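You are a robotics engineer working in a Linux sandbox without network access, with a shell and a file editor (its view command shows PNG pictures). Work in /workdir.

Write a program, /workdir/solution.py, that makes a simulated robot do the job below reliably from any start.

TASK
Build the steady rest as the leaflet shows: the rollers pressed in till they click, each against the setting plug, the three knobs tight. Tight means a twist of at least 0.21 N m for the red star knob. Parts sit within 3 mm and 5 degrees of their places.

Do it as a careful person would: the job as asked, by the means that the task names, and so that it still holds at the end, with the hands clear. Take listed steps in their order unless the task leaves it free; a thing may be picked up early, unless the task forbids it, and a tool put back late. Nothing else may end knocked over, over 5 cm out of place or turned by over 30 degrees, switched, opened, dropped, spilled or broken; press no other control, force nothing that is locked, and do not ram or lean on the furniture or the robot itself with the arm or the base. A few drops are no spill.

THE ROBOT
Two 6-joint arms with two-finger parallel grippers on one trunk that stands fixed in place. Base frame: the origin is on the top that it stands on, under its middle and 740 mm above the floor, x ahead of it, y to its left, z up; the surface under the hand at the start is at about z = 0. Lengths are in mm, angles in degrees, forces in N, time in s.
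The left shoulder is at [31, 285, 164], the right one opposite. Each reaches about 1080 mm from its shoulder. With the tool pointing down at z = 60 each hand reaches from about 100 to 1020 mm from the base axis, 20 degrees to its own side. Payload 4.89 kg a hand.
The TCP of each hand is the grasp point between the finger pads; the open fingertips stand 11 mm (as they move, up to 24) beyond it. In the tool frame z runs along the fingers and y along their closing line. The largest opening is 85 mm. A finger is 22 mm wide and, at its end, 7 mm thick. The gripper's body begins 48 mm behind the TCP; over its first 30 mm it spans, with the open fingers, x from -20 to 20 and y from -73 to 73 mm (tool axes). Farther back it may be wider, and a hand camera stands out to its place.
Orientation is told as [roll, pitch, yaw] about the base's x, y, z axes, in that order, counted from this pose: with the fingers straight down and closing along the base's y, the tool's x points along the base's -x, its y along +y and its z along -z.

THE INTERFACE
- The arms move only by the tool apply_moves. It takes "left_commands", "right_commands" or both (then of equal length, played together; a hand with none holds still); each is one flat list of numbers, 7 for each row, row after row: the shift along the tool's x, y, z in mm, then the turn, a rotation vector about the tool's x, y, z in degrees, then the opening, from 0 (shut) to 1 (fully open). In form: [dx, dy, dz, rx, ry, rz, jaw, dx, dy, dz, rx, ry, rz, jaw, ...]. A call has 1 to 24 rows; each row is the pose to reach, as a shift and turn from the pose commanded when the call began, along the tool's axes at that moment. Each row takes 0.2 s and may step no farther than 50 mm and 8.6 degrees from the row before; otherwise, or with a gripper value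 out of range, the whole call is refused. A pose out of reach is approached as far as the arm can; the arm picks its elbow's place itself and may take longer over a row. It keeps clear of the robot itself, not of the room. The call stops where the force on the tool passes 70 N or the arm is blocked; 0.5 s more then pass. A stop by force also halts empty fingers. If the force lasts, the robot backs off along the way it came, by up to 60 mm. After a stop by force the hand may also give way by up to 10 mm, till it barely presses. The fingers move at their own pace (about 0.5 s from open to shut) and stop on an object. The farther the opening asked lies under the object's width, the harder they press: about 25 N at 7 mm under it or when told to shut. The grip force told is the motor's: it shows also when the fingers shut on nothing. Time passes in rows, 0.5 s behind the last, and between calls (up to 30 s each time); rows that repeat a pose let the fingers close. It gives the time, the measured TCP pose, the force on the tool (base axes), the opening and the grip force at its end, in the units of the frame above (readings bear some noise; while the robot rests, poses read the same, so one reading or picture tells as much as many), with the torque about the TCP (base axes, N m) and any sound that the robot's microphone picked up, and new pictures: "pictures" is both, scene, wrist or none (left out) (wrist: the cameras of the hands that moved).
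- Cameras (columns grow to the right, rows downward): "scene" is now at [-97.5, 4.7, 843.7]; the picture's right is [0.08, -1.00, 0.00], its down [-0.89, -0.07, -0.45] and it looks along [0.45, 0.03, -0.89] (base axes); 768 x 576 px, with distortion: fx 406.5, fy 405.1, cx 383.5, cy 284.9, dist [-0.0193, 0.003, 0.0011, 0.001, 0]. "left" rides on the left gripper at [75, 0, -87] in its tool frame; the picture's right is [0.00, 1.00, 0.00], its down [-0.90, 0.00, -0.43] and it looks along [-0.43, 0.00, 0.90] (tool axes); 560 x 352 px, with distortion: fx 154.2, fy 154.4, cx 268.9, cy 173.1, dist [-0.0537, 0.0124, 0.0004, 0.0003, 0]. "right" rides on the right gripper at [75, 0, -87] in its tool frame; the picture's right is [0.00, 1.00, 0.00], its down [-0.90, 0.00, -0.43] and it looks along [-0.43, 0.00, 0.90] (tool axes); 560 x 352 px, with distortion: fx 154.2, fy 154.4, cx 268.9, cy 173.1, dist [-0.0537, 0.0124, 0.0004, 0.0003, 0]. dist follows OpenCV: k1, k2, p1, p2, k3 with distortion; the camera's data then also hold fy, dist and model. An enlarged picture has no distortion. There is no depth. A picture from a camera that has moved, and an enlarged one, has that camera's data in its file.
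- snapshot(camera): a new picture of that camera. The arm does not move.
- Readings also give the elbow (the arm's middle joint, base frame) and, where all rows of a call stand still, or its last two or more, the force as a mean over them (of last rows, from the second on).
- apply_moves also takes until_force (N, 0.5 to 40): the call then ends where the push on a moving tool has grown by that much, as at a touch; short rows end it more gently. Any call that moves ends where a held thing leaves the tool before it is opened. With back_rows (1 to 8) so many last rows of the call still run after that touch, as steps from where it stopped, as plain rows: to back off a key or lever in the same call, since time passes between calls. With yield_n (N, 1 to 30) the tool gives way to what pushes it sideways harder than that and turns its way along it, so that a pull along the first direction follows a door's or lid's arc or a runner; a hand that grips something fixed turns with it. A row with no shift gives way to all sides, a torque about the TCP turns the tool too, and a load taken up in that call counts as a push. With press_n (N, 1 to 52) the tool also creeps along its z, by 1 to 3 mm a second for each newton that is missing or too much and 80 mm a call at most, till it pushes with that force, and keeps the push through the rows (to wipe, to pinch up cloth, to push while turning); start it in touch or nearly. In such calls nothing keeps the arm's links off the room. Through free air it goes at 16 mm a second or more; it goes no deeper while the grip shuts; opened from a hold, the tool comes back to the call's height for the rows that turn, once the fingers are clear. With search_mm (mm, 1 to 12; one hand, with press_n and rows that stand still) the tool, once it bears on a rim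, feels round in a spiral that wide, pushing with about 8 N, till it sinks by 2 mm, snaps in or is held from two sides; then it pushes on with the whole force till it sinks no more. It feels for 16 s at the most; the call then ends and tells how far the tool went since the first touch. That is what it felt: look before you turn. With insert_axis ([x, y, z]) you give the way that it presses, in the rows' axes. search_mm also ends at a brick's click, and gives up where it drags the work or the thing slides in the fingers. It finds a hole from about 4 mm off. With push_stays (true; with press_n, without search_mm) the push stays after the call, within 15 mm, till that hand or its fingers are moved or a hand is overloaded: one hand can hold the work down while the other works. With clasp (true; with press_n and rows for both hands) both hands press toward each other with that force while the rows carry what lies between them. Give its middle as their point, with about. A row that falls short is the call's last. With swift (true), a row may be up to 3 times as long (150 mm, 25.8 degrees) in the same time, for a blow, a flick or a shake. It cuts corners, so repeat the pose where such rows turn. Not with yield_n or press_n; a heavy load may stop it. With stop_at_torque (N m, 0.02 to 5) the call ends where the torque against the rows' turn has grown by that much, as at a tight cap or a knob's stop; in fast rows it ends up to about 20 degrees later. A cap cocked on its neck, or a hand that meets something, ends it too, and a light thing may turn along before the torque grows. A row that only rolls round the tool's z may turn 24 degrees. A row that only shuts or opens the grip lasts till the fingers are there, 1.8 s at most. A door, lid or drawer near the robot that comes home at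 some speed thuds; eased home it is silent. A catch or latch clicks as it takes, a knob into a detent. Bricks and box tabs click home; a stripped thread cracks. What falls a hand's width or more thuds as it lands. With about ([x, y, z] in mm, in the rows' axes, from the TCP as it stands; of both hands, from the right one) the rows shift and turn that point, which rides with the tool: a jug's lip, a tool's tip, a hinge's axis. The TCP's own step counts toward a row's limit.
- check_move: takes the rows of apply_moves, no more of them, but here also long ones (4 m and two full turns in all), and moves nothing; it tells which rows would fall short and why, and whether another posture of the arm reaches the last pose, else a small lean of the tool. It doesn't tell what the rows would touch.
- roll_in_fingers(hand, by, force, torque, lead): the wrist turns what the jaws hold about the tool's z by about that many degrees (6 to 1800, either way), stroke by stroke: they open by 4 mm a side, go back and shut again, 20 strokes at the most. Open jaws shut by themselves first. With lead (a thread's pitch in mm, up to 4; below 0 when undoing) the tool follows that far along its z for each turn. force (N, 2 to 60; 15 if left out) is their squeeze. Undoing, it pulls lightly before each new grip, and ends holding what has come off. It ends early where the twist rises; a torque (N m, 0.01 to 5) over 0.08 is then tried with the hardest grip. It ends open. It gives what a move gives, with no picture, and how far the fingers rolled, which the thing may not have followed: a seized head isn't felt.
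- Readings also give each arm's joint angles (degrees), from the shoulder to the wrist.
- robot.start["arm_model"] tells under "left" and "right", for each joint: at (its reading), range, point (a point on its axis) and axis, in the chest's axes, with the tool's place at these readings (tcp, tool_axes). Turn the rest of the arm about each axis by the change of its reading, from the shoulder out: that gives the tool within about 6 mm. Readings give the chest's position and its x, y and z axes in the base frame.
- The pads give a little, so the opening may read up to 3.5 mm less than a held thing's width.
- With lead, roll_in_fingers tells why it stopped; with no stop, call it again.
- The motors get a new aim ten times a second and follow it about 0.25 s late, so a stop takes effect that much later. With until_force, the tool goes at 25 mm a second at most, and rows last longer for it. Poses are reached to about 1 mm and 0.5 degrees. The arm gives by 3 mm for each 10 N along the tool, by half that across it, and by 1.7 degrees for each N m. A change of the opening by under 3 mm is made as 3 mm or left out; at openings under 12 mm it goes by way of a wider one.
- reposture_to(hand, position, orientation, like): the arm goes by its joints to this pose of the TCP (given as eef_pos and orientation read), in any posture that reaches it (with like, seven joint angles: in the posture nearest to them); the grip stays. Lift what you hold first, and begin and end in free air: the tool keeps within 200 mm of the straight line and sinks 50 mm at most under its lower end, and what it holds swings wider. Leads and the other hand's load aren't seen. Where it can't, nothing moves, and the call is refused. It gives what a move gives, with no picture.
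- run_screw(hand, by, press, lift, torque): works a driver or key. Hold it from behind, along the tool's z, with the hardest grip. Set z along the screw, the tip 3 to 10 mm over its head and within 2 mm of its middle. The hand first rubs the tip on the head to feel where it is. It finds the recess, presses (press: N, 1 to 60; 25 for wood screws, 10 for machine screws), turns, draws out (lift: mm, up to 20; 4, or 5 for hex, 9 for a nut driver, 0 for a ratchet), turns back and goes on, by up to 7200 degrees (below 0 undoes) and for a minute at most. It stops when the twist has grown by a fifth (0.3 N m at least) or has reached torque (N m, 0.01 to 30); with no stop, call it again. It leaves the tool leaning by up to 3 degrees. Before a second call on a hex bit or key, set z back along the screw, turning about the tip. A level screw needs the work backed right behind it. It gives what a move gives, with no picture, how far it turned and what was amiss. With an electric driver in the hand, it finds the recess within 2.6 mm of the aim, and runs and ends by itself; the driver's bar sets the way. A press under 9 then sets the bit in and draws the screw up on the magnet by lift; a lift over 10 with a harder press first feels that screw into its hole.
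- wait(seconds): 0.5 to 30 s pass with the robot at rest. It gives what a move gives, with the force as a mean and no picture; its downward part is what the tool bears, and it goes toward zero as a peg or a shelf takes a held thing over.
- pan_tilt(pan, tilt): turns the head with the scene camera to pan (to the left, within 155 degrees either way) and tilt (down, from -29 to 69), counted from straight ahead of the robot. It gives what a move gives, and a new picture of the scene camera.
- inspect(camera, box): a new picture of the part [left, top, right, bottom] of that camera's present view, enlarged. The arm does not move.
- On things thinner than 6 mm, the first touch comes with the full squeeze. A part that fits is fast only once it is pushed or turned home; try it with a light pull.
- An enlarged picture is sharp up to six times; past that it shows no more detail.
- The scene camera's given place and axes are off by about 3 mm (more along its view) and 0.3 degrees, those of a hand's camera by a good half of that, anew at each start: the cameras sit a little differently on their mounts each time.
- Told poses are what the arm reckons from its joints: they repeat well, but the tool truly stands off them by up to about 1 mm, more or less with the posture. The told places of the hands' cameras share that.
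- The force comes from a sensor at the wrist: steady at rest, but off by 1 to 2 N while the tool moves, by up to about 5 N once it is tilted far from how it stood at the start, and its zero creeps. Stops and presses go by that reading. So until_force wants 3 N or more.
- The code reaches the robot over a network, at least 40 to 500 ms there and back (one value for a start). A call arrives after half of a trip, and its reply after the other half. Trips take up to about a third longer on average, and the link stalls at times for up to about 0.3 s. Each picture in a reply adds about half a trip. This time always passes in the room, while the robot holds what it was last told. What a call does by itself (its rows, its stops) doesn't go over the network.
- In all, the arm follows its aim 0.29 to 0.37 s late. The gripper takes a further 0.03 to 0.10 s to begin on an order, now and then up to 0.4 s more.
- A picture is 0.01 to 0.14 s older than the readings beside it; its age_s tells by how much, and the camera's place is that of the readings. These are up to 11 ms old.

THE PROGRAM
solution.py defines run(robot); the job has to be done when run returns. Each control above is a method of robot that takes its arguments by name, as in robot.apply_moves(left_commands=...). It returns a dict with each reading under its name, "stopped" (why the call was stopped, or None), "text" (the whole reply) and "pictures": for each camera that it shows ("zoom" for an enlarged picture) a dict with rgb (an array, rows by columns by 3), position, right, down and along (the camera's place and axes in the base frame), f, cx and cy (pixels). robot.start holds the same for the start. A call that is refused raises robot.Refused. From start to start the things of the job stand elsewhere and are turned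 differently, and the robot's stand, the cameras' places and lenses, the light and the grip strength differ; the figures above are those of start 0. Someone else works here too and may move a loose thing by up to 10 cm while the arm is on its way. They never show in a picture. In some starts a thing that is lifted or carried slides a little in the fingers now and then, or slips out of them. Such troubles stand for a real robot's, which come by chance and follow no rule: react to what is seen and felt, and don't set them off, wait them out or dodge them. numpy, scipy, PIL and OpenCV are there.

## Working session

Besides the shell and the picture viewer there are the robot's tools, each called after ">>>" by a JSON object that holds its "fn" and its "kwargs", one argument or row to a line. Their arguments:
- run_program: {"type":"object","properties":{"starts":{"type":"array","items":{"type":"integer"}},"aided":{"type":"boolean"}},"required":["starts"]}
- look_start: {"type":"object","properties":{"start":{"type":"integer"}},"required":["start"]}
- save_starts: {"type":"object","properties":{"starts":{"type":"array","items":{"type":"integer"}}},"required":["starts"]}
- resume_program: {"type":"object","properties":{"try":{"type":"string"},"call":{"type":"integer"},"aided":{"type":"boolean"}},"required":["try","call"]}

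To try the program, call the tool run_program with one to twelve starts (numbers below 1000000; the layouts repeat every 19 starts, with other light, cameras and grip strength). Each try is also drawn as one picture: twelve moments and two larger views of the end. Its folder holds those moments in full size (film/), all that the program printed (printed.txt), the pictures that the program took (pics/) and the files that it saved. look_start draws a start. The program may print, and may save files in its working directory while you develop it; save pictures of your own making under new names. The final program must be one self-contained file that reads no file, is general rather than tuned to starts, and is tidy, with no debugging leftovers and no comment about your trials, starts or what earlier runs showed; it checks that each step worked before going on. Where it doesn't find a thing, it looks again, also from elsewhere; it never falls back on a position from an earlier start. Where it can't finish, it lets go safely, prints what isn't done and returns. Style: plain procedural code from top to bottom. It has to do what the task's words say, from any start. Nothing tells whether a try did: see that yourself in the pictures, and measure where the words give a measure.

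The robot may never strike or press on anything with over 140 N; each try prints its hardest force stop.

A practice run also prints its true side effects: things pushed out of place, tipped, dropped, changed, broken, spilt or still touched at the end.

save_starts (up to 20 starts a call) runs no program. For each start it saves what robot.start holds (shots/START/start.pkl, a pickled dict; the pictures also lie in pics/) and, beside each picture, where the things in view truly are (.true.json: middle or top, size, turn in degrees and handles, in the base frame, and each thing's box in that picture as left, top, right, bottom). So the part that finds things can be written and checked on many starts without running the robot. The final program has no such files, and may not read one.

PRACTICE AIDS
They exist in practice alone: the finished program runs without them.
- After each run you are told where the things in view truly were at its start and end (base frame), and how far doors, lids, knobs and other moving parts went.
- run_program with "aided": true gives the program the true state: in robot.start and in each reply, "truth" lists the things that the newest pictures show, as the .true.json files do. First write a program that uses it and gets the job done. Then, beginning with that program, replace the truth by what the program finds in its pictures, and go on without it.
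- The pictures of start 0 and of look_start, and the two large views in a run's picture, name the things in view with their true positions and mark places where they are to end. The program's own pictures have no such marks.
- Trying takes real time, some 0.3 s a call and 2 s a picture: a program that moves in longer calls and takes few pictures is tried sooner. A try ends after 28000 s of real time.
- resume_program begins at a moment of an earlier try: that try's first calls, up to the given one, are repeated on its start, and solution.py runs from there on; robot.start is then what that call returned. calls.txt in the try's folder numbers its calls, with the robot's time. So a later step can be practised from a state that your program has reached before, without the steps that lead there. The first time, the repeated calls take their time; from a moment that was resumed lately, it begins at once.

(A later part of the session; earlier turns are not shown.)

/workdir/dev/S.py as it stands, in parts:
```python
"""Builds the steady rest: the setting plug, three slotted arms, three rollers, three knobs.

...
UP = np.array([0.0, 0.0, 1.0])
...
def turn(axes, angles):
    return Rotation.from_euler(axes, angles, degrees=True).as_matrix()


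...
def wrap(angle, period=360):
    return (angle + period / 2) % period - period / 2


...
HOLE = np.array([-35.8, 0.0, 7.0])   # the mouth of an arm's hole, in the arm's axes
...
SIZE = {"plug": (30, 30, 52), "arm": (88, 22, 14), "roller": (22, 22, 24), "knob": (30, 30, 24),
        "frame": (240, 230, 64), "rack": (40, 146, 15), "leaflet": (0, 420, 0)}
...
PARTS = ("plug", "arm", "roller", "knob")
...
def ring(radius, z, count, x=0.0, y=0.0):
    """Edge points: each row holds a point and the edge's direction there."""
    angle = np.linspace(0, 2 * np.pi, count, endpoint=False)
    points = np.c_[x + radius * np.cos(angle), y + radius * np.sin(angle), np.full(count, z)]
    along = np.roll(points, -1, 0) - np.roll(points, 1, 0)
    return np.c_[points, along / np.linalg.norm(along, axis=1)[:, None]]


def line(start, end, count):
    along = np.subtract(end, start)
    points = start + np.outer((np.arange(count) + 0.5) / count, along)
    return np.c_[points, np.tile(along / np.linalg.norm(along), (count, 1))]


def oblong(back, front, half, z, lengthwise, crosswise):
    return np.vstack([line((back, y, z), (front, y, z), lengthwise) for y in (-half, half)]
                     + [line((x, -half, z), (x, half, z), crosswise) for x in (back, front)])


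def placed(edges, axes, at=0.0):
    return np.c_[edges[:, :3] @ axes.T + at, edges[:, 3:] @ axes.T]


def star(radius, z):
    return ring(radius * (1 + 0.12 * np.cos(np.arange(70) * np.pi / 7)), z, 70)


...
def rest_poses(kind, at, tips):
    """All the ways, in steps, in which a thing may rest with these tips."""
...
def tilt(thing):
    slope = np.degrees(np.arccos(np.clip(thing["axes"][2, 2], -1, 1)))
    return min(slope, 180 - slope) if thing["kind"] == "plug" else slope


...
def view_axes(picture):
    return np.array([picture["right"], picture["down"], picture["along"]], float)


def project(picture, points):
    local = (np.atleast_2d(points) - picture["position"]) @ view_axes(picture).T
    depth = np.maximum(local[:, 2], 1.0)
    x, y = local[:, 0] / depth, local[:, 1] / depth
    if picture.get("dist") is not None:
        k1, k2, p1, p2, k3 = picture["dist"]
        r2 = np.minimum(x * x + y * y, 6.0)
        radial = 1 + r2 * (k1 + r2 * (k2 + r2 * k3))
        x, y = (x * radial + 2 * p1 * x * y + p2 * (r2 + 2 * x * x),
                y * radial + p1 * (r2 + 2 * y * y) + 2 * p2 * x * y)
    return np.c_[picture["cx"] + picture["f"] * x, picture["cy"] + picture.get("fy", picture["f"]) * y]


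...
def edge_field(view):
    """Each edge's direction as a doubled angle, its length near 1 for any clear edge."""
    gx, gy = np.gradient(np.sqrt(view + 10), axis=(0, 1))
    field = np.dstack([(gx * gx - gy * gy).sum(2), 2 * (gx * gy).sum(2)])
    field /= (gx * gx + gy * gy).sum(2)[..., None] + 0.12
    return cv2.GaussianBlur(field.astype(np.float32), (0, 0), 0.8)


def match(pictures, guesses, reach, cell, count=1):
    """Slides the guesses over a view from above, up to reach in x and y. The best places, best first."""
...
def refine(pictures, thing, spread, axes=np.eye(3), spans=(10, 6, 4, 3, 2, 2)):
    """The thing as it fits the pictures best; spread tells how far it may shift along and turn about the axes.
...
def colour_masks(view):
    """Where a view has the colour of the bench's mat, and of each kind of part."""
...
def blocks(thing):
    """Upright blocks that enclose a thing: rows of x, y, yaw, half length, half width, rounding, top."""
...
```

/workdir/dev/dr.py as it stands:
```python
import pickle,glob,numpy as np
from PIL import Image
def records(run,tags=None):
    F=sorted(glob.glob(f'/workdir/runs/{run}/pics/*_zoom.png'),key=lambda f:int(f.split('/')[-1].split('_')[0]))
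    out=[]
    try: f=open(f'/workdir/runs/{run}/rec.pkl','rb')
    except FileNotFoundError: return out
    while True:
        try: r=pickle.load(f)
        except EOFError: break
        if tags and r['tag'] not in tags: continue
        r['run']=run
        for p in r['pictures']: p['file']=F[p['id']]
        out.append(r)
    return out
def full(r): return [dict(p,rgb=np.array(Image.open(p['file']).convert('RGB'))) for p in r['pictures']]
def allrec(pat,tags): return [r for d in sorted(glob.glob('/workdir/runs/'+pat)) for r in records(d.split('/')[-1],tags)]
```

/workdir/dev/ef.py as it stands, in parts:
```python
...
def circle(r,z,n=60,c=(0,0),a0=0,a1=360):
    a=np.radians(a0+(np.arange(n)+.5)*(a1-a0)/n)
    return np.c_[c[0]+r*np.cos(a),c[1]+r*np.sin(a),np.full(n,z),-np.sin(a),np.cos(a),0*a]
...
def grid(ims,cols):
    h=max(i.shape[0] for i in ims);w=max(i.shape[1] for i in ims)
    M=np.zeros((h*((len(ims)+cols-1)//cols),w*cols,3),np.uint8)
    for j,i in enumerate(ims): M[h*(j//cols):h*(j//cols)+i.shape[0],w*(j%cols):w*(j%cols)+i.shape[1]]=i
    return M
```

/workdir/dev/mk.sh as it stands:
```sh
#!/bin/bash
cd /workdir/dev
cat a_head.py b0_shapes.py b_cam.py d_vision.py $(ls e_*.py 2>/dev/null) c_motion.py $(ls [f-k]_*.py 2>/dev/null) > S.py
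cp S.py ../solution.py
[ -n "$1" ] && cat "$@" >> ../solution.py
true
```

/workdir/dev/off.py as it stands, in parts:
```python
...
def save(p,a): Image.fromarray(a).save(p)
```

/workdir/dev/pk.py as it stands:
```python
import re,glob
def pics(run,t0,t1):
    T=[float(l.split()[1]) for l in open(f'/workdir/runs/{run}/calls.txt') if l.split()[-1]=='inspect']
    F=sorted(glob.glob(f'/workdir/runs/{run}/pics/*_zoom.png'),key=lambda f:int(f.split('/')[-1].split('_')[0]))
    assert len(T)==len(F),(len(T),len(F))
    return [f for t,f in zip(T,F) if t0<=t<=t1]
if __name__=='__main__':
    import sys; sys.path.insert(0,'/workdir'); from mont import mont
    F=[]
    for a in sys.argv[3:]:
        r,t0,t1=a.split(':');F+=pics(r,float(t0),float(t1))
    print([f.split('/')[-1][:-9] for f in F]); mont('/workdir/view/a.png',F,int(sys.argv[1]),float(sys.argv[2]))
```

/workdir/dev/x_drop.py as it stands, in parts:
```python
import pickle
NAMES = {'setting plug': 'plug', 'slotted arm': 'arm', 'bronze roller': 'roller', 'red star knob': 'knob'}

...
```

View /workdir/runs/012_start15/film.png

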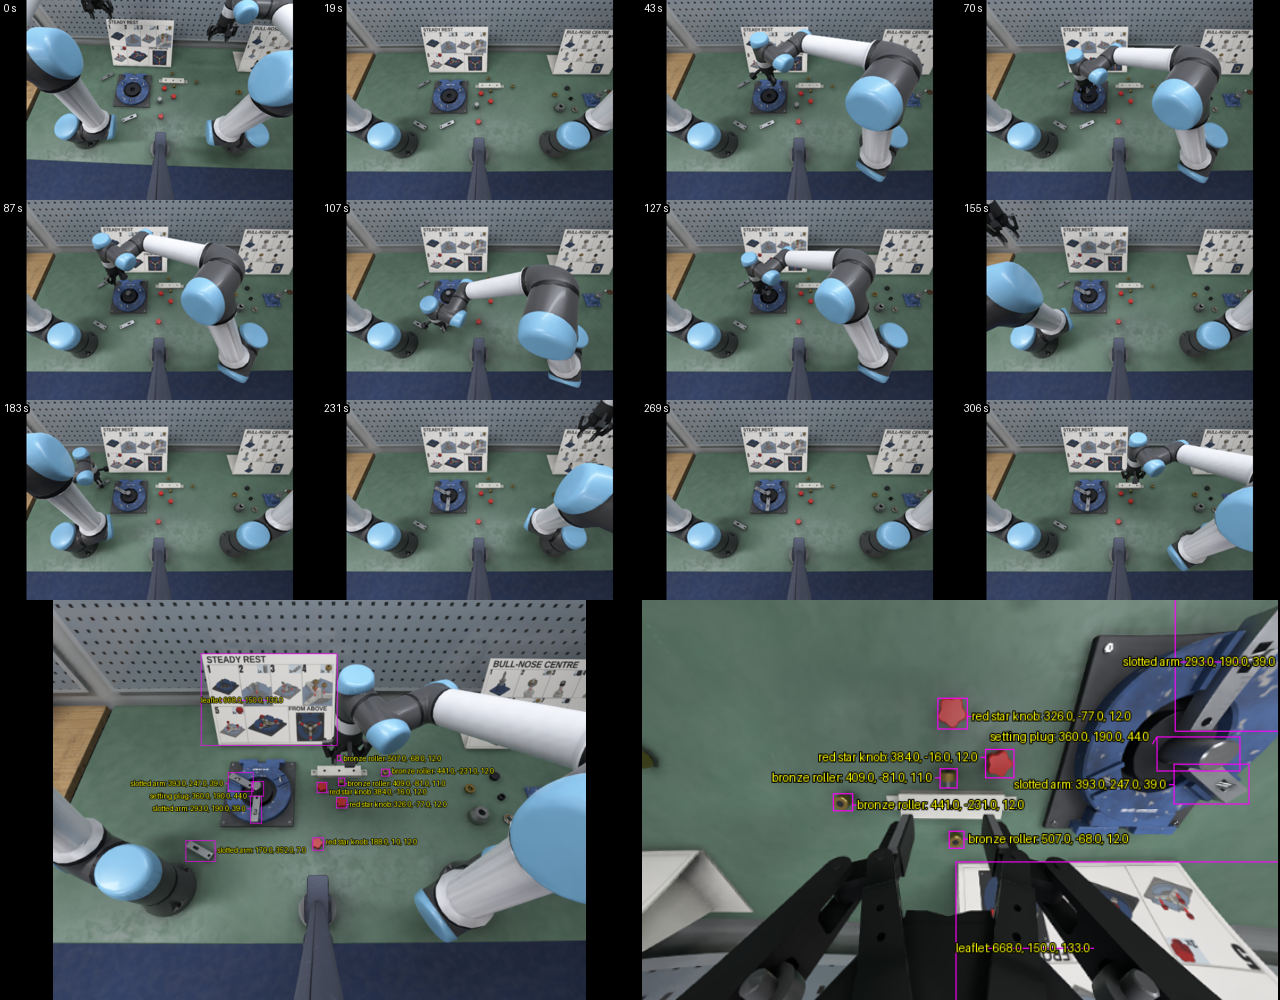

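```bash
cd /workdir/runs; grep -h -B4 "  feel" 011_*/log.txt 012_*/log.txt | grep "take\|held\|insert\|feel" | cut -c1-130; grep -h calib 012_start17/log.txt | cut -c1-120; cd ..; python dev/pk.py 2 1.0 012_start17:107:109 012_start17:92:96
```

```text
58   take plug [66.93, -111.73, 53.0, 75.0, 0.0] [-0.23, -0.17, -0.1] 29.6 [0.0, -0.8, 1.3]
63   held plug [0.29, 0.76, -0.0] 0.0 0.8 | [0.65, 0.76, -0.37] 0.17 0.8
71   insert plug [0.34, 0.24, 17.0] [0.64, -0.06, 11.4] [0.6, -0.1, -2.7]
71   ! None stopped in row 3 (right hand): it sank and bears again, or is held from two sides; the commanded pose is now the measu
79   feel [1.64, -0.66, 0.3] [0.7, -0.5, -2.8]
138   take arm [235.59, 226.3, 25.0, 129.33, 0.0] [0.81, -0.2, -0.2] 21.8 [0.6, -0.3, 1.1]
146   held arm [1.92, 0.84, 0.0] -0.0 0.78 | [1.04, 0.86, 1.06] -0.21 0.88
156   insert arm [0.54, -0.02, 24.71] [0.24, -0.52, 5.31] [0.5, 0.0, -1.8]
156   ! None stopped in row 3 (right hand): it sank and bears again, or is held from two sides; the commanded pose is now the meas
161   feel [0.34, -0.92, -0.79] [0.4, 0.0, -0.8]
256   take arm [449.33, -192.82, 25.0, -76.22, 0.0] [0.17, -0.28, -0.1] 21.9 [-0.8, 0.7, 1.4]
266   held arm [-0.17, 0.79, -0.0] -0.0 0.74 | [-0.87, 0.84, 1.1] -0.49 0.81
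276   insert arm [0.16, -0.23, 24.76] [0.26, -0.43, 4.86] [-0.1, 0.5, -1.4]
295   feel [-2.24, 5.47, -0.84] [-0.9, 0.4, 0.1]
320   held roller [-0.84, 0.02, -0.0] -0.0 0.81 | [-0.63, 0.02, -0.3] 0.04 0.85
328   insert roller [0.4, -0.35, 13.91] [0.2, -0.35, 9.31] [-0.5, 0.6, -0.8]
328   ! None stopped in row 3 (left hand): it sank and bears again, or is held from two sides; the commanded pose is now the measu
335   feel [-0.8, 1.05, 1.31] [0.0, 1.1, 2.4]
212   take arm [225.11, 310.51, 25.0, 25.52, 0.0] [-0.11, 0.09, 0.1] 22.0 [0.8, 0.0, 0.5]
218   held arm [0.67, 0.45, -0.0] 0.0 0.85 | [-0.31, 0.45, 0.94] 0.09 0.9
230   insert arm [0.55, 0.23, 25.3] [0.35, 0.03, 5.9] [0.6, -0.1, -1.8]
230   ! None stopped in row 3 (right hand): it sank and bears again, or is held from two sides; the commanded pose is now the meas
238   feel [0.15, -0.67, -0.3] [0.1, 0.3, -0.1]
294   held roller [0.03, 0.45, -0.0] -0.0 0.81 | [0.25, 0.45, -0.31] 0.08 0.84
302   insert roller [0.87, 0.94, 12.7] [0.97, 0.74, 9.3] [-0.2, 0.0, 0.3]
302   ! None stopped in row 3 (right hand): it sank and bears again, or is held from two sides; the commanded pose is now the meas
308   feel [0.57, 0.34, 0.9] [0.0, 0.0, 0.4]
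97   take arm [57.16, 139.93, 25.0, 102.21, 0.0] [0.14, 0.57, 0.0] 22.0 [-0.3, -0.3, 0.5]
102   held arm [0.12, 0.28, -0.0] -0.0 0.89 | [-0.25, 0.28, 0.39] -0.38 0.91
113   insert arm [-0.17, 0.58, 24.6] [0.23, 0.88, 6.1] [-0.2, 0.0, -1.9]
113   ! None stopped in row 3 (right hand): it sank and bears again, or is held from two sides; the commanded pose is now the meas
120   feel [-0.97, -1.52, -0.0] [0.1, -1.0, -0.8]
108   take arm [319.39, 167.73, 25.0, 28.33, 0.0] [0.31, 0.47, 0.3] 22.0 [-0.6, 1.4, 0.3]
117   held arm [-0.29, -0.73, 0.0] 0.0 0.73 | [-0.65, -0.75, 0.58] -0.37 0.78
129   insert arm [0.15, -0.15, 24.3] [-0.05, -0.05, 6.1] [0.5, 0.8, -2.2]
129   ! None stopped in row 3 (right hand): it sank and bears again, or is held from two sides; the commanded pose is now the meas
134   feel [0.15, 0.05, 0.0] [-0.3, 1.2, -0.5]
61   take plug [216.31, -316.88, 53.0, -0.0, 0.0] [-0.11, 0.18, 0.4] 29.6 [0.4, 1.1, 1.6]
66   held plug [0.11, 0.24, -0.0] -0.0 0.18 | [1.38, 3.02, -0.6] 0.23 0.84
74   insert plug [0.32, 0.03, 15.69] [0.22, -0.27, 14.69] [1.0, 0.0, -2.0]
74   ! None stopped in row 3 (left hand): it sank and bears again, or is held from two sides; the commanded pose is now the measur
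82   feel [-2.58, -2.07, 0.99] [0.9, 0.1, -3.0]
100   take arm [161.17, -1.81, 25.0, 29.24, 0.0] [0.23, -0.09, 0.0] 22.0 [1.2, 0.0, 0.7]
108   held arm [1.38, 0.91, 0.0] -0.0 0.29 | [1.64, 2.25, 0.38] -0.01 0.79
116   insert arm [-0.08, -0.62, 24.42] [-0.08, -0.92, 20.92] [0.8, 0.3, -1.6]
116   ! None stopped in row 3 (left hand): it sank and bears again, or is held from two sides; the commanded pose is now the measu
123   feel [1.62, -1.62, 5.22] [0.8, -0.3, 0.0]
49 calib left [-0.38, 0.0, 0.0, 0.0, 0.0, 0.28, 0.41, 0.1, -0.73, 0.0, -0.02, -0.0, 0.2, -0.33, 0.14, 0.28, -0.33, 0.04]
176 calib right [0.3, 1.07, 0.0, 0.0, 0.0, 0.07, -0.67, 0.27, 0.22, -0.03, 0.03, -0.0, -0.09, 0.08, 0.09, 0.06, 0.01, -0
['081', '069']
```

View /workdir/view/a.png

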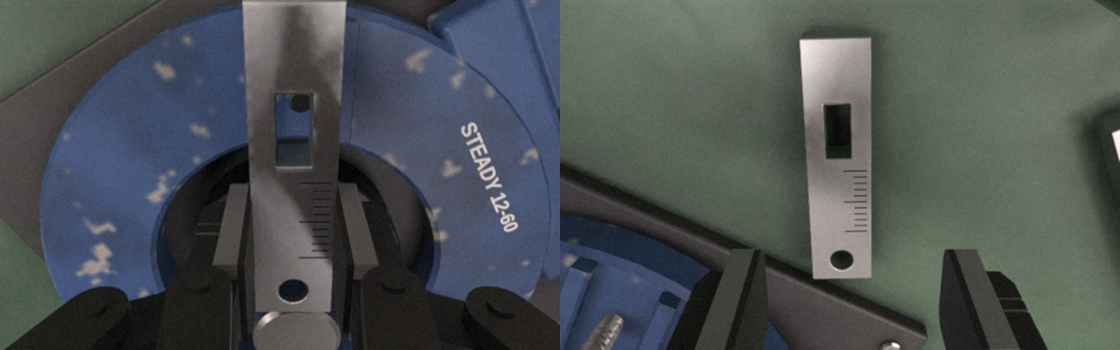

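```bash
cd /workdir/runs; grep -H calib 01[12]_*/log.txt | sed 's/log.txt//' | awk '{printf "%s %s %s%s %s%s%s%s%s%s | %s\n",$1,$3,$4,$5,$10,$11,$12,$13,$14,$15,$NF}'; cd ..; python dev/pk.py 3 1.0 012_start17:25:50
```

```text
011_start12/:54 right [0.35,0.42, 0.55,0.74,-3.74,0.18,-0.01,-0.0, | 0.81
011_start12/:218 left [1.77,0.58, -0.77,1.6,0.61,-0.07,0.02,-0.01, | 0.78
011_start16/:47 right [1.37,1.12, -1.72,0.13,-0.76,-0.01,-0.01,-0.0, | 0.84
011_start16/:383 left [-0.84,1.3, 0.6,-0.52,1.31,-0.03,0.18,0.0, | 0.72
011_start18/:50 right [-0.74,0.11, -0.1,0.35,-1.15,0.0,-0.04,0.0, | 0.82
011_start18/:187 left [0.21,-0.64, -0.17,0.15,-0.93,-0.01,-0.02,-0.0, | 0.82
011_start2/:52 left [-2.13,-0.25, 1.28,-1.22,0.62,0.07,-0.01,0.01, | 0.81
011_start2/:152 right [0.21,-0.03, 0.15,-0.29,-3.75,-0.1,0.04,0.0, | 0.84
011_start4/:54 right [0.05,-0.48, -0.22,0.13,0.06,0.14,0.09,-0.0, | 0.77
011_start4/:240 left [0.71,1.13, -1.03,0.83,2.05,-0.07,0.08,-0.0, | 0.78
011_start8/:48 right [-0.16,2.29, -0.79,0.58,-2.34,-0.07,-0.09,-0.0, | 0.78
012_start0/:46 right [-1.87,0.64, 1.4,1.06,-3.74,-0.01,0.07,-0.01, | 0.82
012_start1/:58 right [0.24,-0.64, 0.08,-0.25,2.47,-0.0,-0.03,0.0, | 0.48
012_start10/:50 right [-0.01,1.73, -1.42,0.72,1.59,0.03,-0.08,-0.0, | 0.81
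012_start12/:55 right [0.46,-0.28, 0.48,0.71,-3.8,0.19,-0.0,-0.0, | 0.82
012_start13/:51 left [-0.69,0.03, -0.09,-1.26,3.92,-0.05,0.03,0.01, | 0.76
012_start13/:452 right [-0.73,-1.99, 2.2,-1.81,-2.64,-0.05,-0.03,0.01, | 0.81
012_start15/:51 right [0.84,1.28, -0.93,-0.09,-0.33,0.03,-0.05,-0.0, | 0.71
012_start15/:172 left [-0.06,-0.77, 0.14,-1.34,1.05,-0.09,0.01,0.01, | 0.76
012_start17/:49 left [-0.38,0.0, 0.41,0.1,-0.73,0.0,-0.02,-0.0, | 0.47
012_start17/:176 right [0.3,1.07, -0.67,0.27,0.22,-0.03,0.03,-0.0, | 0.75
012_start4/:55 right [-0.0,-0.3, -0.15,0.38,-0.18,0.13,0.06,-0.0, | 0.78
012_start4/:227 left [0.7,0.81, -0.82,0.65,2.06,-0.11,0.01,-0.0, | 0.82
012_start5/:52 right [-2.3,1.61, 0.13,2.53,-2.82,0.1,0.16,-0.01, | 0.83
012_start5/:393 left [-0.18,0.84, 0.18,-0.06,-0.57,-0.1,0.04,0.0, | 0.81
012_start6/:50 right [0.65,-0.7, 0.66,-0.97,-3.94,0.06,-0.04,0.01, | 0.71
012_start6/:186 left [0.61,0.33, 0.2,0.62,-2.03,-0.07,-0.09,-0.0, | 0.8
012_start7/:49 right [0.12,-0.51, 0.44,-0.65,-1.55,0.02,0.12,0.01, | 0.8
012_start7/:362 left [1.61,0.28, -1.0,1.02,1.38,-0.03,-0.03,-0.0, | 0.49
012_start9/:48 right [0.47,-0.05, 0.55,-0.34,-2.46,0.04,-0.11,0.0, | 0.78
012_start9/:391 left [1.11,-1.57, -2.05,-0.46,1.52,-0.01,-0.03,0.0, | 0.73
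['016', '019', '024']
```

View /workdir/view/a.png

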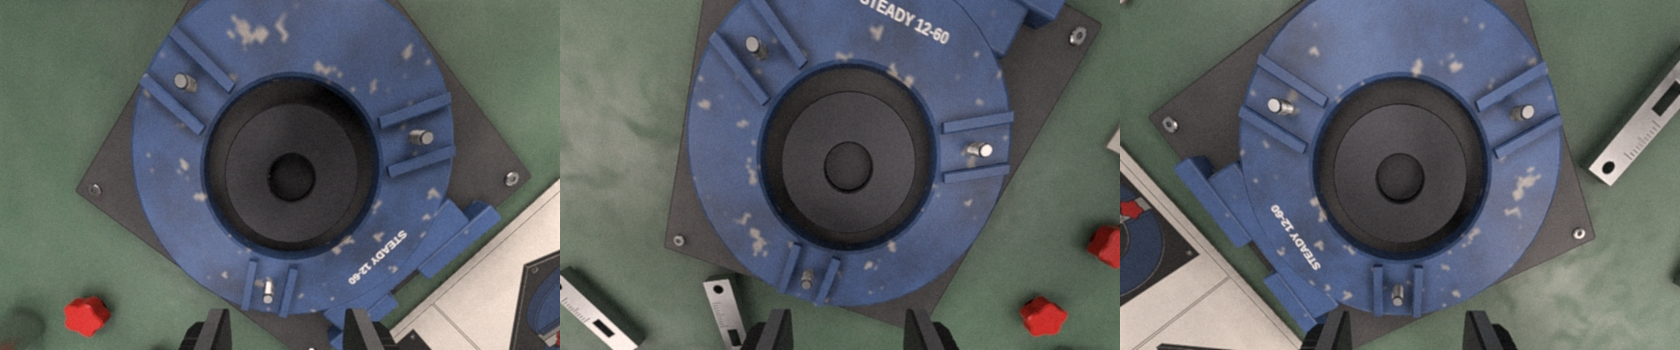

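```bash
cd /workdir/dev; cat > loc.py <<'E'
from S import *

def prism(contour, low, high, smooth):
    """Edge points of a prism along z: point, direction, the normals of the two faces that meet there, sharp or not."""
    out = np.cross(contour[:, 3:], UP)
    rows = [np.c_[contour + [0, 0, z, 0, 0, 0], out, 0 * out + side * UP, np.ones(len(out))] for z, side in ((low, -1), (high, 1))]
    before = np.roll(out, 1, 0)
    corners = (contour[:, :3] + np.roll(contour[:, :3], 1, 0)) / 2
    bent = (out * before).sum(1) < 0.999
    for z in np.linspace(low, high, int((high - low) / 5) + 3)[1:-1]:
        rows.append(np.c_[corners + z * UP, 0 * out + UP, out, before, np.full(len(out), not smooth)][bent])
    return np.vstack(rows)


def marking(edges, side):
    return np.c_[edges, np.tile([0, 0, side, 0, 0, side, 1], (len(edges), 1))]


def loop(corners, spacing):
    return np.vstack([line(a, b, int(np.linalg.norm(np.subtract(a, b)) / spacing) + 1) for a, b in zip(corners, corners[1:] + corners[:1])])


def solid(kind):
    if kind == "plug":
        return prism(ring(15, 0, 24), -25, 25, True), None
    if kind == "roller":
        return np.vstack([prism(ring(11, 0, 20), 0.4, 11.6, True), prism(ring(4, 0, 8), -11.6, -2, True), marking(ring(5, 12, 10), 1)]), (0, 11)
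    if kind == "knob":
        return np.vstack([prism(star(15.17, 0)[::2], -2.6, 11.2, True), prism(ring(8, 0, 14), -11.7, -3.1, True), marking(ring(3.6, -12, 8), -1)]), (-3, 14)
    faces = [marking(np.vstack([oblong(4.2, 23.7, 4.46, 7 * side, 4, 2), ring(4.3, 7 * side, 8, x=HOLE[0])]), side) for side in (-1, 1)]
    return np.vstack([prism(loop([(-44, -11, 0), (44, -11, 0), (44, 11, 0), (-44, 11, 0)], 6), -7, 7, False)] + faces), None


def sample(image, pixels):
    return cv2.remap(image, pixels.astype(np.float32), None, cv2.INTER_LINEAR)


def proj(picture, local):
    return local[..., :2] / local[..., 2:] * np.float32(picture["f"]) + np.float32([picture["cx"], picture["cy"]])


def scores(kind, pictures, fields, at, axes, parts=False):
    edges, cover = solid(kind)
    edges = edges.astype(np.float32)
    body = edges[(edges[:, 12] > 0) & (edges[:, 8] == 0) & ((edges[:, 2] > 0) | (kind != "roller")), :3][::2] * np.float32(0.92)
    total, colour = 0, 0
    for picture, (mask, field) in zip(pictures, fields):
        view = view_axes(picture)
        spin = (view @ axes).transpose(0, 2, 1).astype(np.float32)
        place = ((at - picture["position"]) @ view.T).astype(np.float32)[:, None]
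        sight = -(spin @ place.transpose(0, 2, 1))[..., 0]
        first, second = sight @ edges[:, 6:9].T > 0, sight @ edges[:, 9:12].T > 0
        shown = (first != second) | (first & (edges[:, 12] > 0))
        if cover:
            rise = (cover[0] - edges[:, 2]) / np.maximum(sight[:, 2:], 1e-3)
            shown &= (rise <= 0) | (np.hypot(edges[:, 0] + rise * sight[:, :1], edges[:, 1] + rise * sight[:, 1:2]) > cover[1])
        local = edges[:, :3] @ spin + place
        pixels = proj(picture, local)
        along = proj(picture, local + edges[:, 3:6] @ spin) - pixels
        found = sample(field, pixels)
        u, v = along[..., 0], along[..., 1]
        length = np.sqrt(u * u + v * v) + 1e-6
        total += ((found[..., 0] * (u * u - v * v) - found[..., 1] * 2 * u * v) / length * shown).sum(1) / (length * shown).sum(1)
        colour += sample(mask, proj(picture, body @ spin + place)).mean(1)
    if parts: return total / len(pictures), colour / len(pictures)
    return (total + colour) / len(pictures) / 2


def corners_of(thing):
    return np.array([[*(np.array([x, y, 0]) + turn("z", yaw) @ [a * (l + r), b * (w + r), 0])[:2], z] for x, y, yaw, l, w, r, top in blocks(thing) for a in (-1, 1) for b in (-1, 1) for z in (top, max(0, top - SIZE[thing["kind"]][2]))])


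def evidence(picture, kind, known):
    image = cv2.GaussianBlur(picture["rgb"].astype(np.float32), (0, 0), 0.7)
    free = np.ones(image.shape[:2], np.float32)
    for thing in known:
        points = placed(solid(thing["kind"])[0][:, :6], thing["axes"], thing["at"])[:, :3] if thing["kind"] in PARTS else corners_of(thing)
        if ((points - picture["position"]) @ picture["along"]).min() > 20:
            cv2.fillConvexPoly(free, cv2.convexHull(project(picture, points).astype(np.int32)), 0)
    free = cv2.erode(free, np.ones((5, 5)))
    return colour_masks(image)[kind] * free, edge_field(image) * free[..., None]


def locate(pictures, kind, centre, reach, known=(), seed=0, N=1500):
    random = np.random.default_rng(seed)
    fields = [evidence(picture, kind, known) for picture in pictures]
    scale = pictures[0]["f"] / np.linalg.norm(centre - pictures[0]["position"])
    at = np.c_[centre[:2] + random.uniform(-reach, reach, (60000, 2)), random.uniform(6, 75, 60000)]
    filled = np.min([sample(cv2.GaussianBlur(mask, (0, 0), 4 * scale), project(picture, at).reshape(300, 200, 2)).ravel() for picture, (mask, _) in zip(pictures, fields)], axis=0)
    at = at[random.choice(len(at), 8 * N, p=(filled ** 4 + 1e-9) / (filled ** 4 + 1e-9).sum(dtype=float))]
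    axes = Rotation.random(len(at), rng=random).as_matrix()
    if kind == "arm":
        axes = turn("xyz", np.c_[random.choice([0, 90, 0], len(at)) + random.normal(0, 10, len(at)), random.normal(0, 15, len(at)), random.uniform(0, 360, len(at))])
    size = SIZE[kind][0] if kind == "arm" else 30
    for count, step in zip(np.geomspace(N / 3, 4, 22).astype(int), np.geomspace(6, 0.4, 22)):
        blurred = [(cv2.GaussianBlur(mask, (0, 0), 0.3 * step * scale), cv2.GaussianBlur(field, (0, 0), 0.4 * step * scale) * (1 + 0.3 * step * scale) ** 0.7) for mask, field in fields]
        best = np.argsort(-scores(kind, pictures, blurred, at, axes))[:count]
        tries = N // count
        jolt = random.normal(0, step, (count, tries, 6)) * random.uniform(0, 1.5, (count, tries, 1)) * (np.arange(tries) > 0)[:, None]
        at = (at[best, None] + jolt[..., :3]).reshape(-1, 3)
        flips = turn("xy", 180 * (random.random((count * tries, 2)) < 0.06) * (np.arange(count * tries) % tries > 0)[:, None])
        axes = np.repeat(axes[best], tries, 0) @ Rotation.from_rotvec(jolt[..., 3:].reshape(-1, 3) * [1 / 12, 2 / size, 2 / size]).as_matrix() @ flips
        score = scores(kind, pictures, blurred, at, axes)
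        pick = score.reshape(count, tries).argmax(1) + tries * np.arange(count)
        at, axes = at[pick], axes[pick]
    e, c = scores(kind, pictures, fields, at, axes, True)
    best = (e + c).argmax()
    return {"kind": kind, "at": at[best], "axes": axes[best], "score": e[best], "support": c[best]}
E
cat > t5.py <<'E'
import sys,time
from dr import *
from loc import *
from ef import grid
NAMES = {'setting plug': 'plug', 'slotted arm': 'arm', 'bronze roller': 'roller', 'red star knob': 'knob'}
R=allrec('012_*',['drop'])
def draw(p,t):
    im=p['rgb'].copy(); e=solid(t['kind'])[0]; s=(p['position']-t['at'])@t['axes']
    a,b=e[:,6:9]@s>0,e[:,9:12]@s>0; e=e[(a!=b)|(a&(e[:,12]>0))]
    for u in project(p,e[:,:3]@t['axes'].T+t['at']):
        if abs(u).max()<2000: cv2.circle(im,tuple(int(round(16*a)) for a in u),20,(0,255,255),-1,cv2.LINE_AA,4)
    return im
if __name__=='__main__':
  kinds=sys.argv[1].split(','); mode=sys.argv[2]; ims=[]
  for i,r in enumerate(R):
    if r['kind'] not in kinds or len(r['pictures'])<4: continue
    P=full(r); k=r['kind']; true=np.array(r['true']['centre']); t0=time.time()
    known=list(r['built'].values())+[t for t in r['fixed'] if t['kind']=='rack']+[t for t in r['loose'] if t['kind']==k]
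    P=P[0::2] if mode=='w' else P[1::2]
    t=locate(P,k,r['centre'] if mode=='w' else true+[5,-5,0],100 if mode=='w' else 20,known)
    others=[np.array(x['centre']) for x in r['truth'] if NAMES.get(x['name'])==k]+[true]
    d=min((t['at']-o for o in others),key=np.linalg.norm); same=np.linalg.norm(t['at']-true-d)<3
    bad=np.linalg.norm(d)>4 or (same and abs(wrap(tilt(t)-r['true']['tilt'],180 if k=='arm' else 360))>12 and abs(tilt(t)+r['true']['tilt']-180)>(12 if k in('arm','plug') else -1))
    print(i,k,d.round(1),f"z{true[2]:.0f} t{tilt(t):.0f}/{r['true']['tilt'] if same else '?'} e{t['score']:.2f} c{t['support']:.2f} {time.time()-t0:.1f}s",'BAD' if bad else '')
    if bad:
        for p in P[:2]:
            im=draw(p,t); cv2.putText(im,str(i),(5,20),0,0.7,(255,255,0),2); ims.append(cv2.resize(im,None,fx=.7,fy=.7,interpolation=cv2.INTER_AREA))
  if ims: Image.fromarray(grid(ims[:16],4)).save(f'../view/{kinds[0]}.png')
E
./mk.sh; (python t5.py knob w > /tmp/k.txt &  python t5.py roller w > /tmp/r.txt; wait); cat /tmp/k.txt /tmp/r.txt
```

```text
4 knob [ 0.4 -0.7 -7.8] z44 t2/180 e0.84 c1.00 4.3s BAD
6 knob [1.2 0.3 0.3] z13 t60/62 e0.66 c1.00 6.6s 
13 knob [  3.9   2.5 -19.3] z59 t68/67 e0.31 c0.99 4.4s BAD
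14 knob [  7.4  -2.7 -23.6] z38 t14/108 e0.28 c0.97 3.5s BAD
15 knob [ -6.5  -1.2 -28.2] z47 t83/90 e0.28 c0.99 3.5s BAD
19 knob [-0.2  0.3 -1.4] z13 t61/62 e0.52 c1.00 3.0s 
21 knob [ 0.8 -1.2  3.1] z44 t91/90 e0.56 c1.00 4.9s 
22 knob [  1.7  -0.9 -11. ] z12 t10/180 e0.78 c0.98 5.6s BAD
26 knob [-0.8  0.3  0. ] z13 t60/62 e0.65 c1.00 3.4s 
27 knob [-0.6  0.7 -0.7] z12 t60/? e0.69 c1.00 4.9s 
31 knob [ 0.7 -0.7  2.8] z15 t91/90 e0.55 c0.99 2.8s 
33 knob [ 2.3 -2.5 -8. ] z13 t9/62 e0.55 c1.00 4.2s BAD
38 knob [-1.5 -0.7 -3. ] z12 t9/0 e0.82 c1.00 4.6s 
39 knob [ 1.6 -0.4 -9.3] z12 t5/180 e0.80 c1.00 3.3s BAD
40 knob [ 0.5 -0.4 -1. ] z44 t2/0 e0.82 c0.98 2.4s 
44 knob [-1.1  0.5 -0.1] z15 t89/90 e0.63 c0.97 2.2s 
46 knob [-1.8  0.2 -8.9] z44 t10/180 e0.79 c0.98 2.2s BAD
52 knob [-1.  -0.   0.5] z15 t91/90 e0.61 c1.00 2.3s 
53 knob [-0.3  0.  -0.2] z42 t49/51 e0.58 c1.00 2.3s 
54 knob [-0.8  0.9 -0.9] z44 t3/0 e0.84 c0.99 2.2s 
58 knob [ 1.2 -0.9 -1.7] z12 t4/0 e0.84 c1.00 2.4s 
60 knob [ 0.7 -0.3 -1.1] z42 t37/38 e0.73 c1.00 2.3s 
64 knob [0.6 0.4 1.4] z15 t88/90 e0.60 c1.00 2.2s 
66 knob [  1.2   2.2 -23.9] z12 t176/180 e0.41 c0.92 2.3s BAD
67 knob [  8.3   1.2 -27.5] z70 t88/48 e0.13 c0.64 2.2s BAD
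72 knob [-0.1 -0.1 -1.6] z49 t102/104 e0.37 c0.88 2.2s 
74 knob [ 1.  -1.   2.9] z54 t92/? e0.49 c0.91 2.3s 
75 knob [-0.3 -0.9  2.3] z15 t89/90 e0.62 c0.99 2.2s 
5 roller [ -0.4  -1.6 -13.1] z44 t9/180 e0.71 c0.88 3.4s BAD
11 roller [  4.   -3.  -22.7] z44 t4/180 e0.42 c0.53 2.3s BAD
18 roller [-1.4 -1.7 -1.9] z34 t89/110 e0.31 c0.65 1.5s BAD
20 roller [ 0.6  0.5 -1.8] z11 t87/90 e0.52 c0.84 1.7s 
23 roller [ 0.3  1.  -3.5] z9 t63/59 e0.52 c0.77 1.5s 
24 roller [ -0.6   0.2 -11.5] z12 t3/180 e0.79 c1.00 2.0s BAD
25 roller [ -1.8  -0.6 -10.8] z12 t8/180 e0.68 c0.99 3.0s BAD
30 roller [-1. -2.  0.] z44 t11/0 e0.78 c0.65 3.7s 
32 roller [ 1.5  0.3 -4.1] z11 t90/90 e0.36 c0.77 3.7s BAD
34 roller [ 0.8 -0.8  0.3] z11 t85/90 e0.44 c0.73 3.5s 
37 roller [5.9 7.4 0.4] z11 t89/90 e0.38 c0.55 3.4s BAD
45 roller [ 0.  -0.1 -3.9] z12 t178/180 e0.79 c0.22 3.3s 
51 roller [-0.9 -0.2 -2.1] z9 t65/59 e0.57 c0.68 1.7s 
57 roller [ 0.4 -0.1 -0.8] z44 t3/0 e0.82 c0.94 3.0s 
59 roller [ 1.7 -0.  -1.1] z22 t5/0 e0.83 c0.99 1.8s 
63 roller [ 0.3  0.2 -0.8] z12 t180/180 e0.73 c1.00 3.1s 
65 roller [ 0.1  0.6 -2.9] z38 t78/76 e0.52 c0.70 3.9s 
68 roller [  6.    2.6 -22.9] z12 t171/180 e0.54 c0.76 1.8s BAD
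71 roller [ 1.1 -0.1 -0.5] z44 t9/0 e0.77 c0.58 3.1s 
73 roller [ -0.8   5.5 -14.1] z16 t16/144 e0.58 c0.80 3.5s BAD
76 roller [-0.2 -0.7 -6.4] z34 t148/? e0.56 c0.54 3.3s BAD
```

View /workdir/view/roller.png

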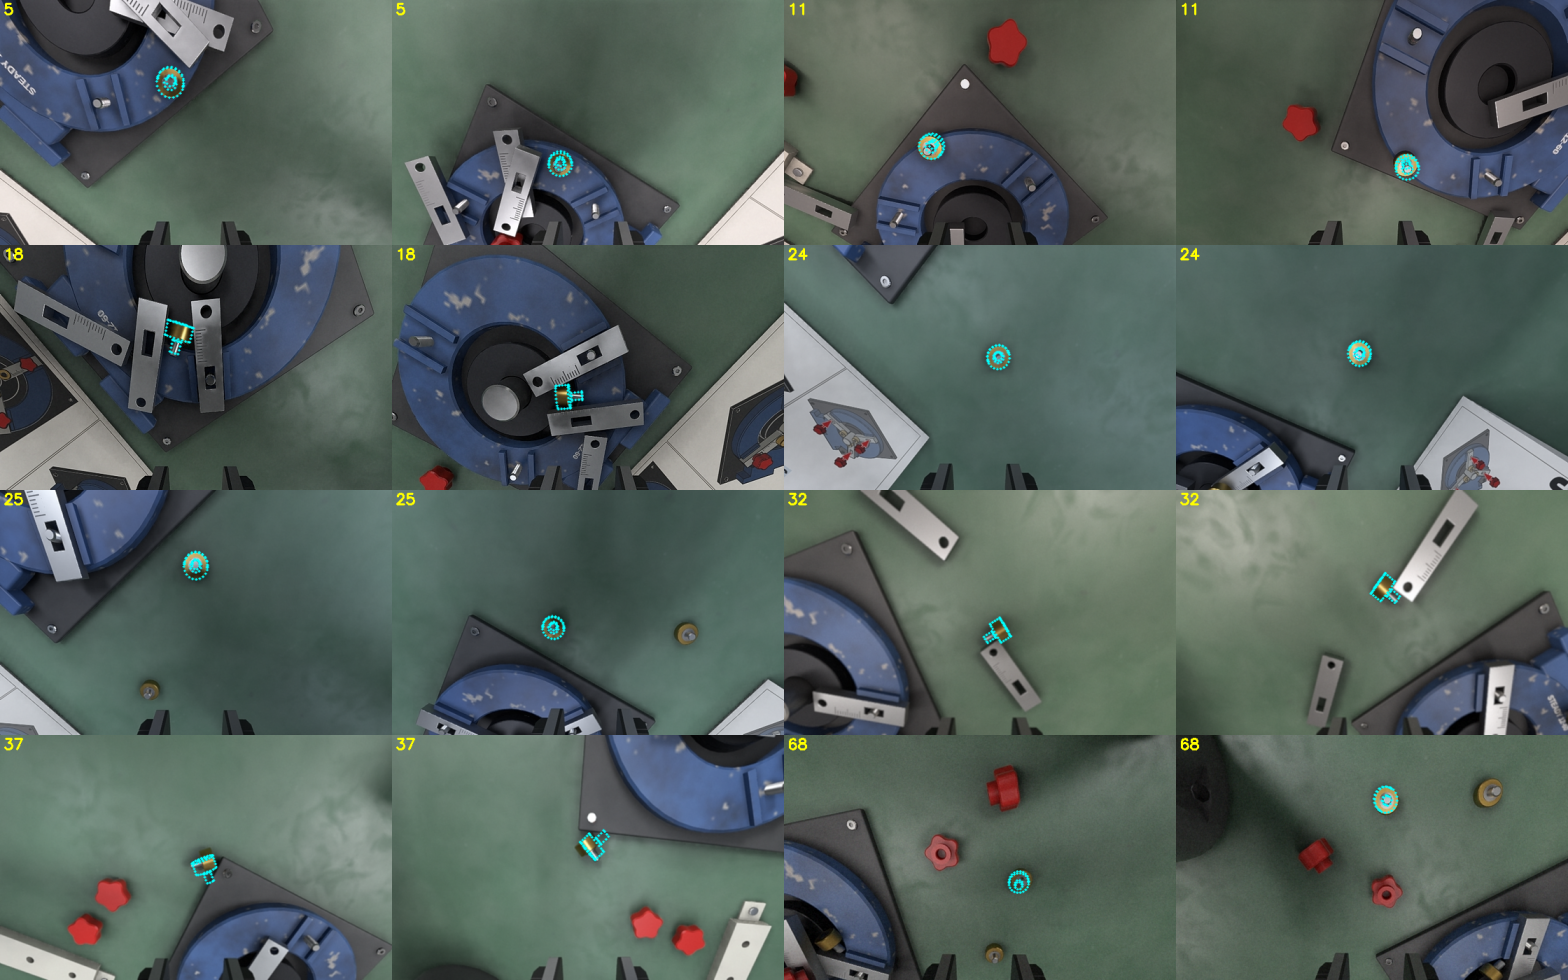

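```bash
cd /workdir/dev; (python t5.py arm,plug w > /tmp/k.txt &  python - <<'E'
from dr import *
from S import *
from ef import grid
import cv2
ims=[]
R=allrec('011_*',['identify'])
R=[r for r in R if r['kind']=='arm'][::4][:3]+[r for r in allrec('012_*',['drop']) if r['kind']=='arm' and r['true']['tilt']==180 and r['true']['centre'][2]==7]
for r in R:
    P=full(r)
    if r['tag']=='drop': P=P[1::2]; near=np.array(r['true']['centre'])
    else: near=r['near']
    a=refine(P,match(P[:1],rest_poses('arm',near,[0]),20,0.5)[0],[3,3,0,0,0,5])
    g=np.mgrid[14:-14:-0.2,-48:48:0.2]; pts=np.c_[g[1].ravel(),g[0].ravel(),np.full(g[0].size,7)]@a['axes'].T+a['at']
    ims.append(cv2.remap(P[0]['rgb'],project(P[0],pts).reshape(*g[0].shape,2).astype(np.float32),None,cv2.INTER_CUBIC)); print(a['support'])
Image.fromarray(grid(ims[:6],3)).save('../view/a.png')
E
wait); cat /tmp/k.txt
```

```text
0.8740726344621004
0.882706043213161
0.9572557573443028
0.9026475000144237
0.9005588908397143
0.9431752841270978
0 plug [ 1.6 -4.4  1.9] z15 t84/90 e0.47 c0.83 3.2s BAD
1 arm [0.7 0.3 0.5] z39 t2/0 e0.84 c0.99 1.5s 
2 arm [ 1.7  1.  -1.4] z44 t13/18 e0.67 c0.94 1.3s 
3 arm [0.1 0.3 0.5] z53 t179/0 e0.75 c0.99 1.3s 
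8 plug [  0.3  -1.5 -16.2] z47 t90/90 e0.30 c0.90 2.6s BAD
9 arm [-0.2 -0.9 -2.5] z13 t17/172 e0.47 c0.98 1.3s 
10 arm [-0.1  1.9  3. ] z39 t98/0 e0.41 c0.92 1.2s BAD
16 arm [-0.2  0.6 -2.2] z39 t176/2 e0.82 c0.98 1.3s 
17 arm [0.1 0.1 1.5] z39 t6/? e0.70 c0.97 1.2s 
28 arm [ 0.3 -0.5  0.9] z7 t3/180 e0.90 c1.00 1.2s 
29 arm [-0.5 -1.   0.6] z7 t178/0 e0.90 c1.00 1.2s 
35 arm [ 0.3 -1.1 -0.9] z42 t8/161 e0.79 c0.98 1.3s 
36 arm [ 0.   1.2 -0.2] z11 t94/90 e0.77 c0.96 1.2s 
41 plug [ 0.6 -4.8  1.1] z15 t87/90 e0.42 c0.85 2.5s BAD
42 arm [-0.4  0.6  1. ] z7 t4/0 e0.86 c1.00 1.2s 
43 arm [-0.9 -0.8 -0.2] z39 t10/180 e0.87 c0.99 1.2s 
47 plug [ 9.2 -5.6 -4.9] z58 t22/0 e0.46 c0.83 2.5s BAD
48 arm [-0.   0.3  1. ] z7 t179/0 e0.83 c0.99 1.2s 
49 arm [-0.1 -0.6 -0. ] z7 t9/180 e0.84 c0.99 1.2s 
50 arm [-1.3  0.3  0.3] z39 t172/0 e0.81 c0.98 1.3s 
55 arm [ 0.2 -0.3 -0.1] z7 t3/180 e0.89 c1.00 1.1s 
56 arm [-0.5  0.3 -0.4] z39 t9/0 e0.86 c1.00 1.3s 
61 arm [69.1 -7.1  3.7] z7 t116/0 e0.64 c0.91 0.8s BAD
62 arm [-37.2  -4.2 -28. ] z53 t82/0 e0.33 c0.92 1.2s BAD
69 arm [-0.2  0.6  1.5] z39 t1/0 e0.84 c0.99 1.2s 
70 arm [-1.5  0.2  0.6] z39 t2/0 e0.85 c1.00 1.2s 
```

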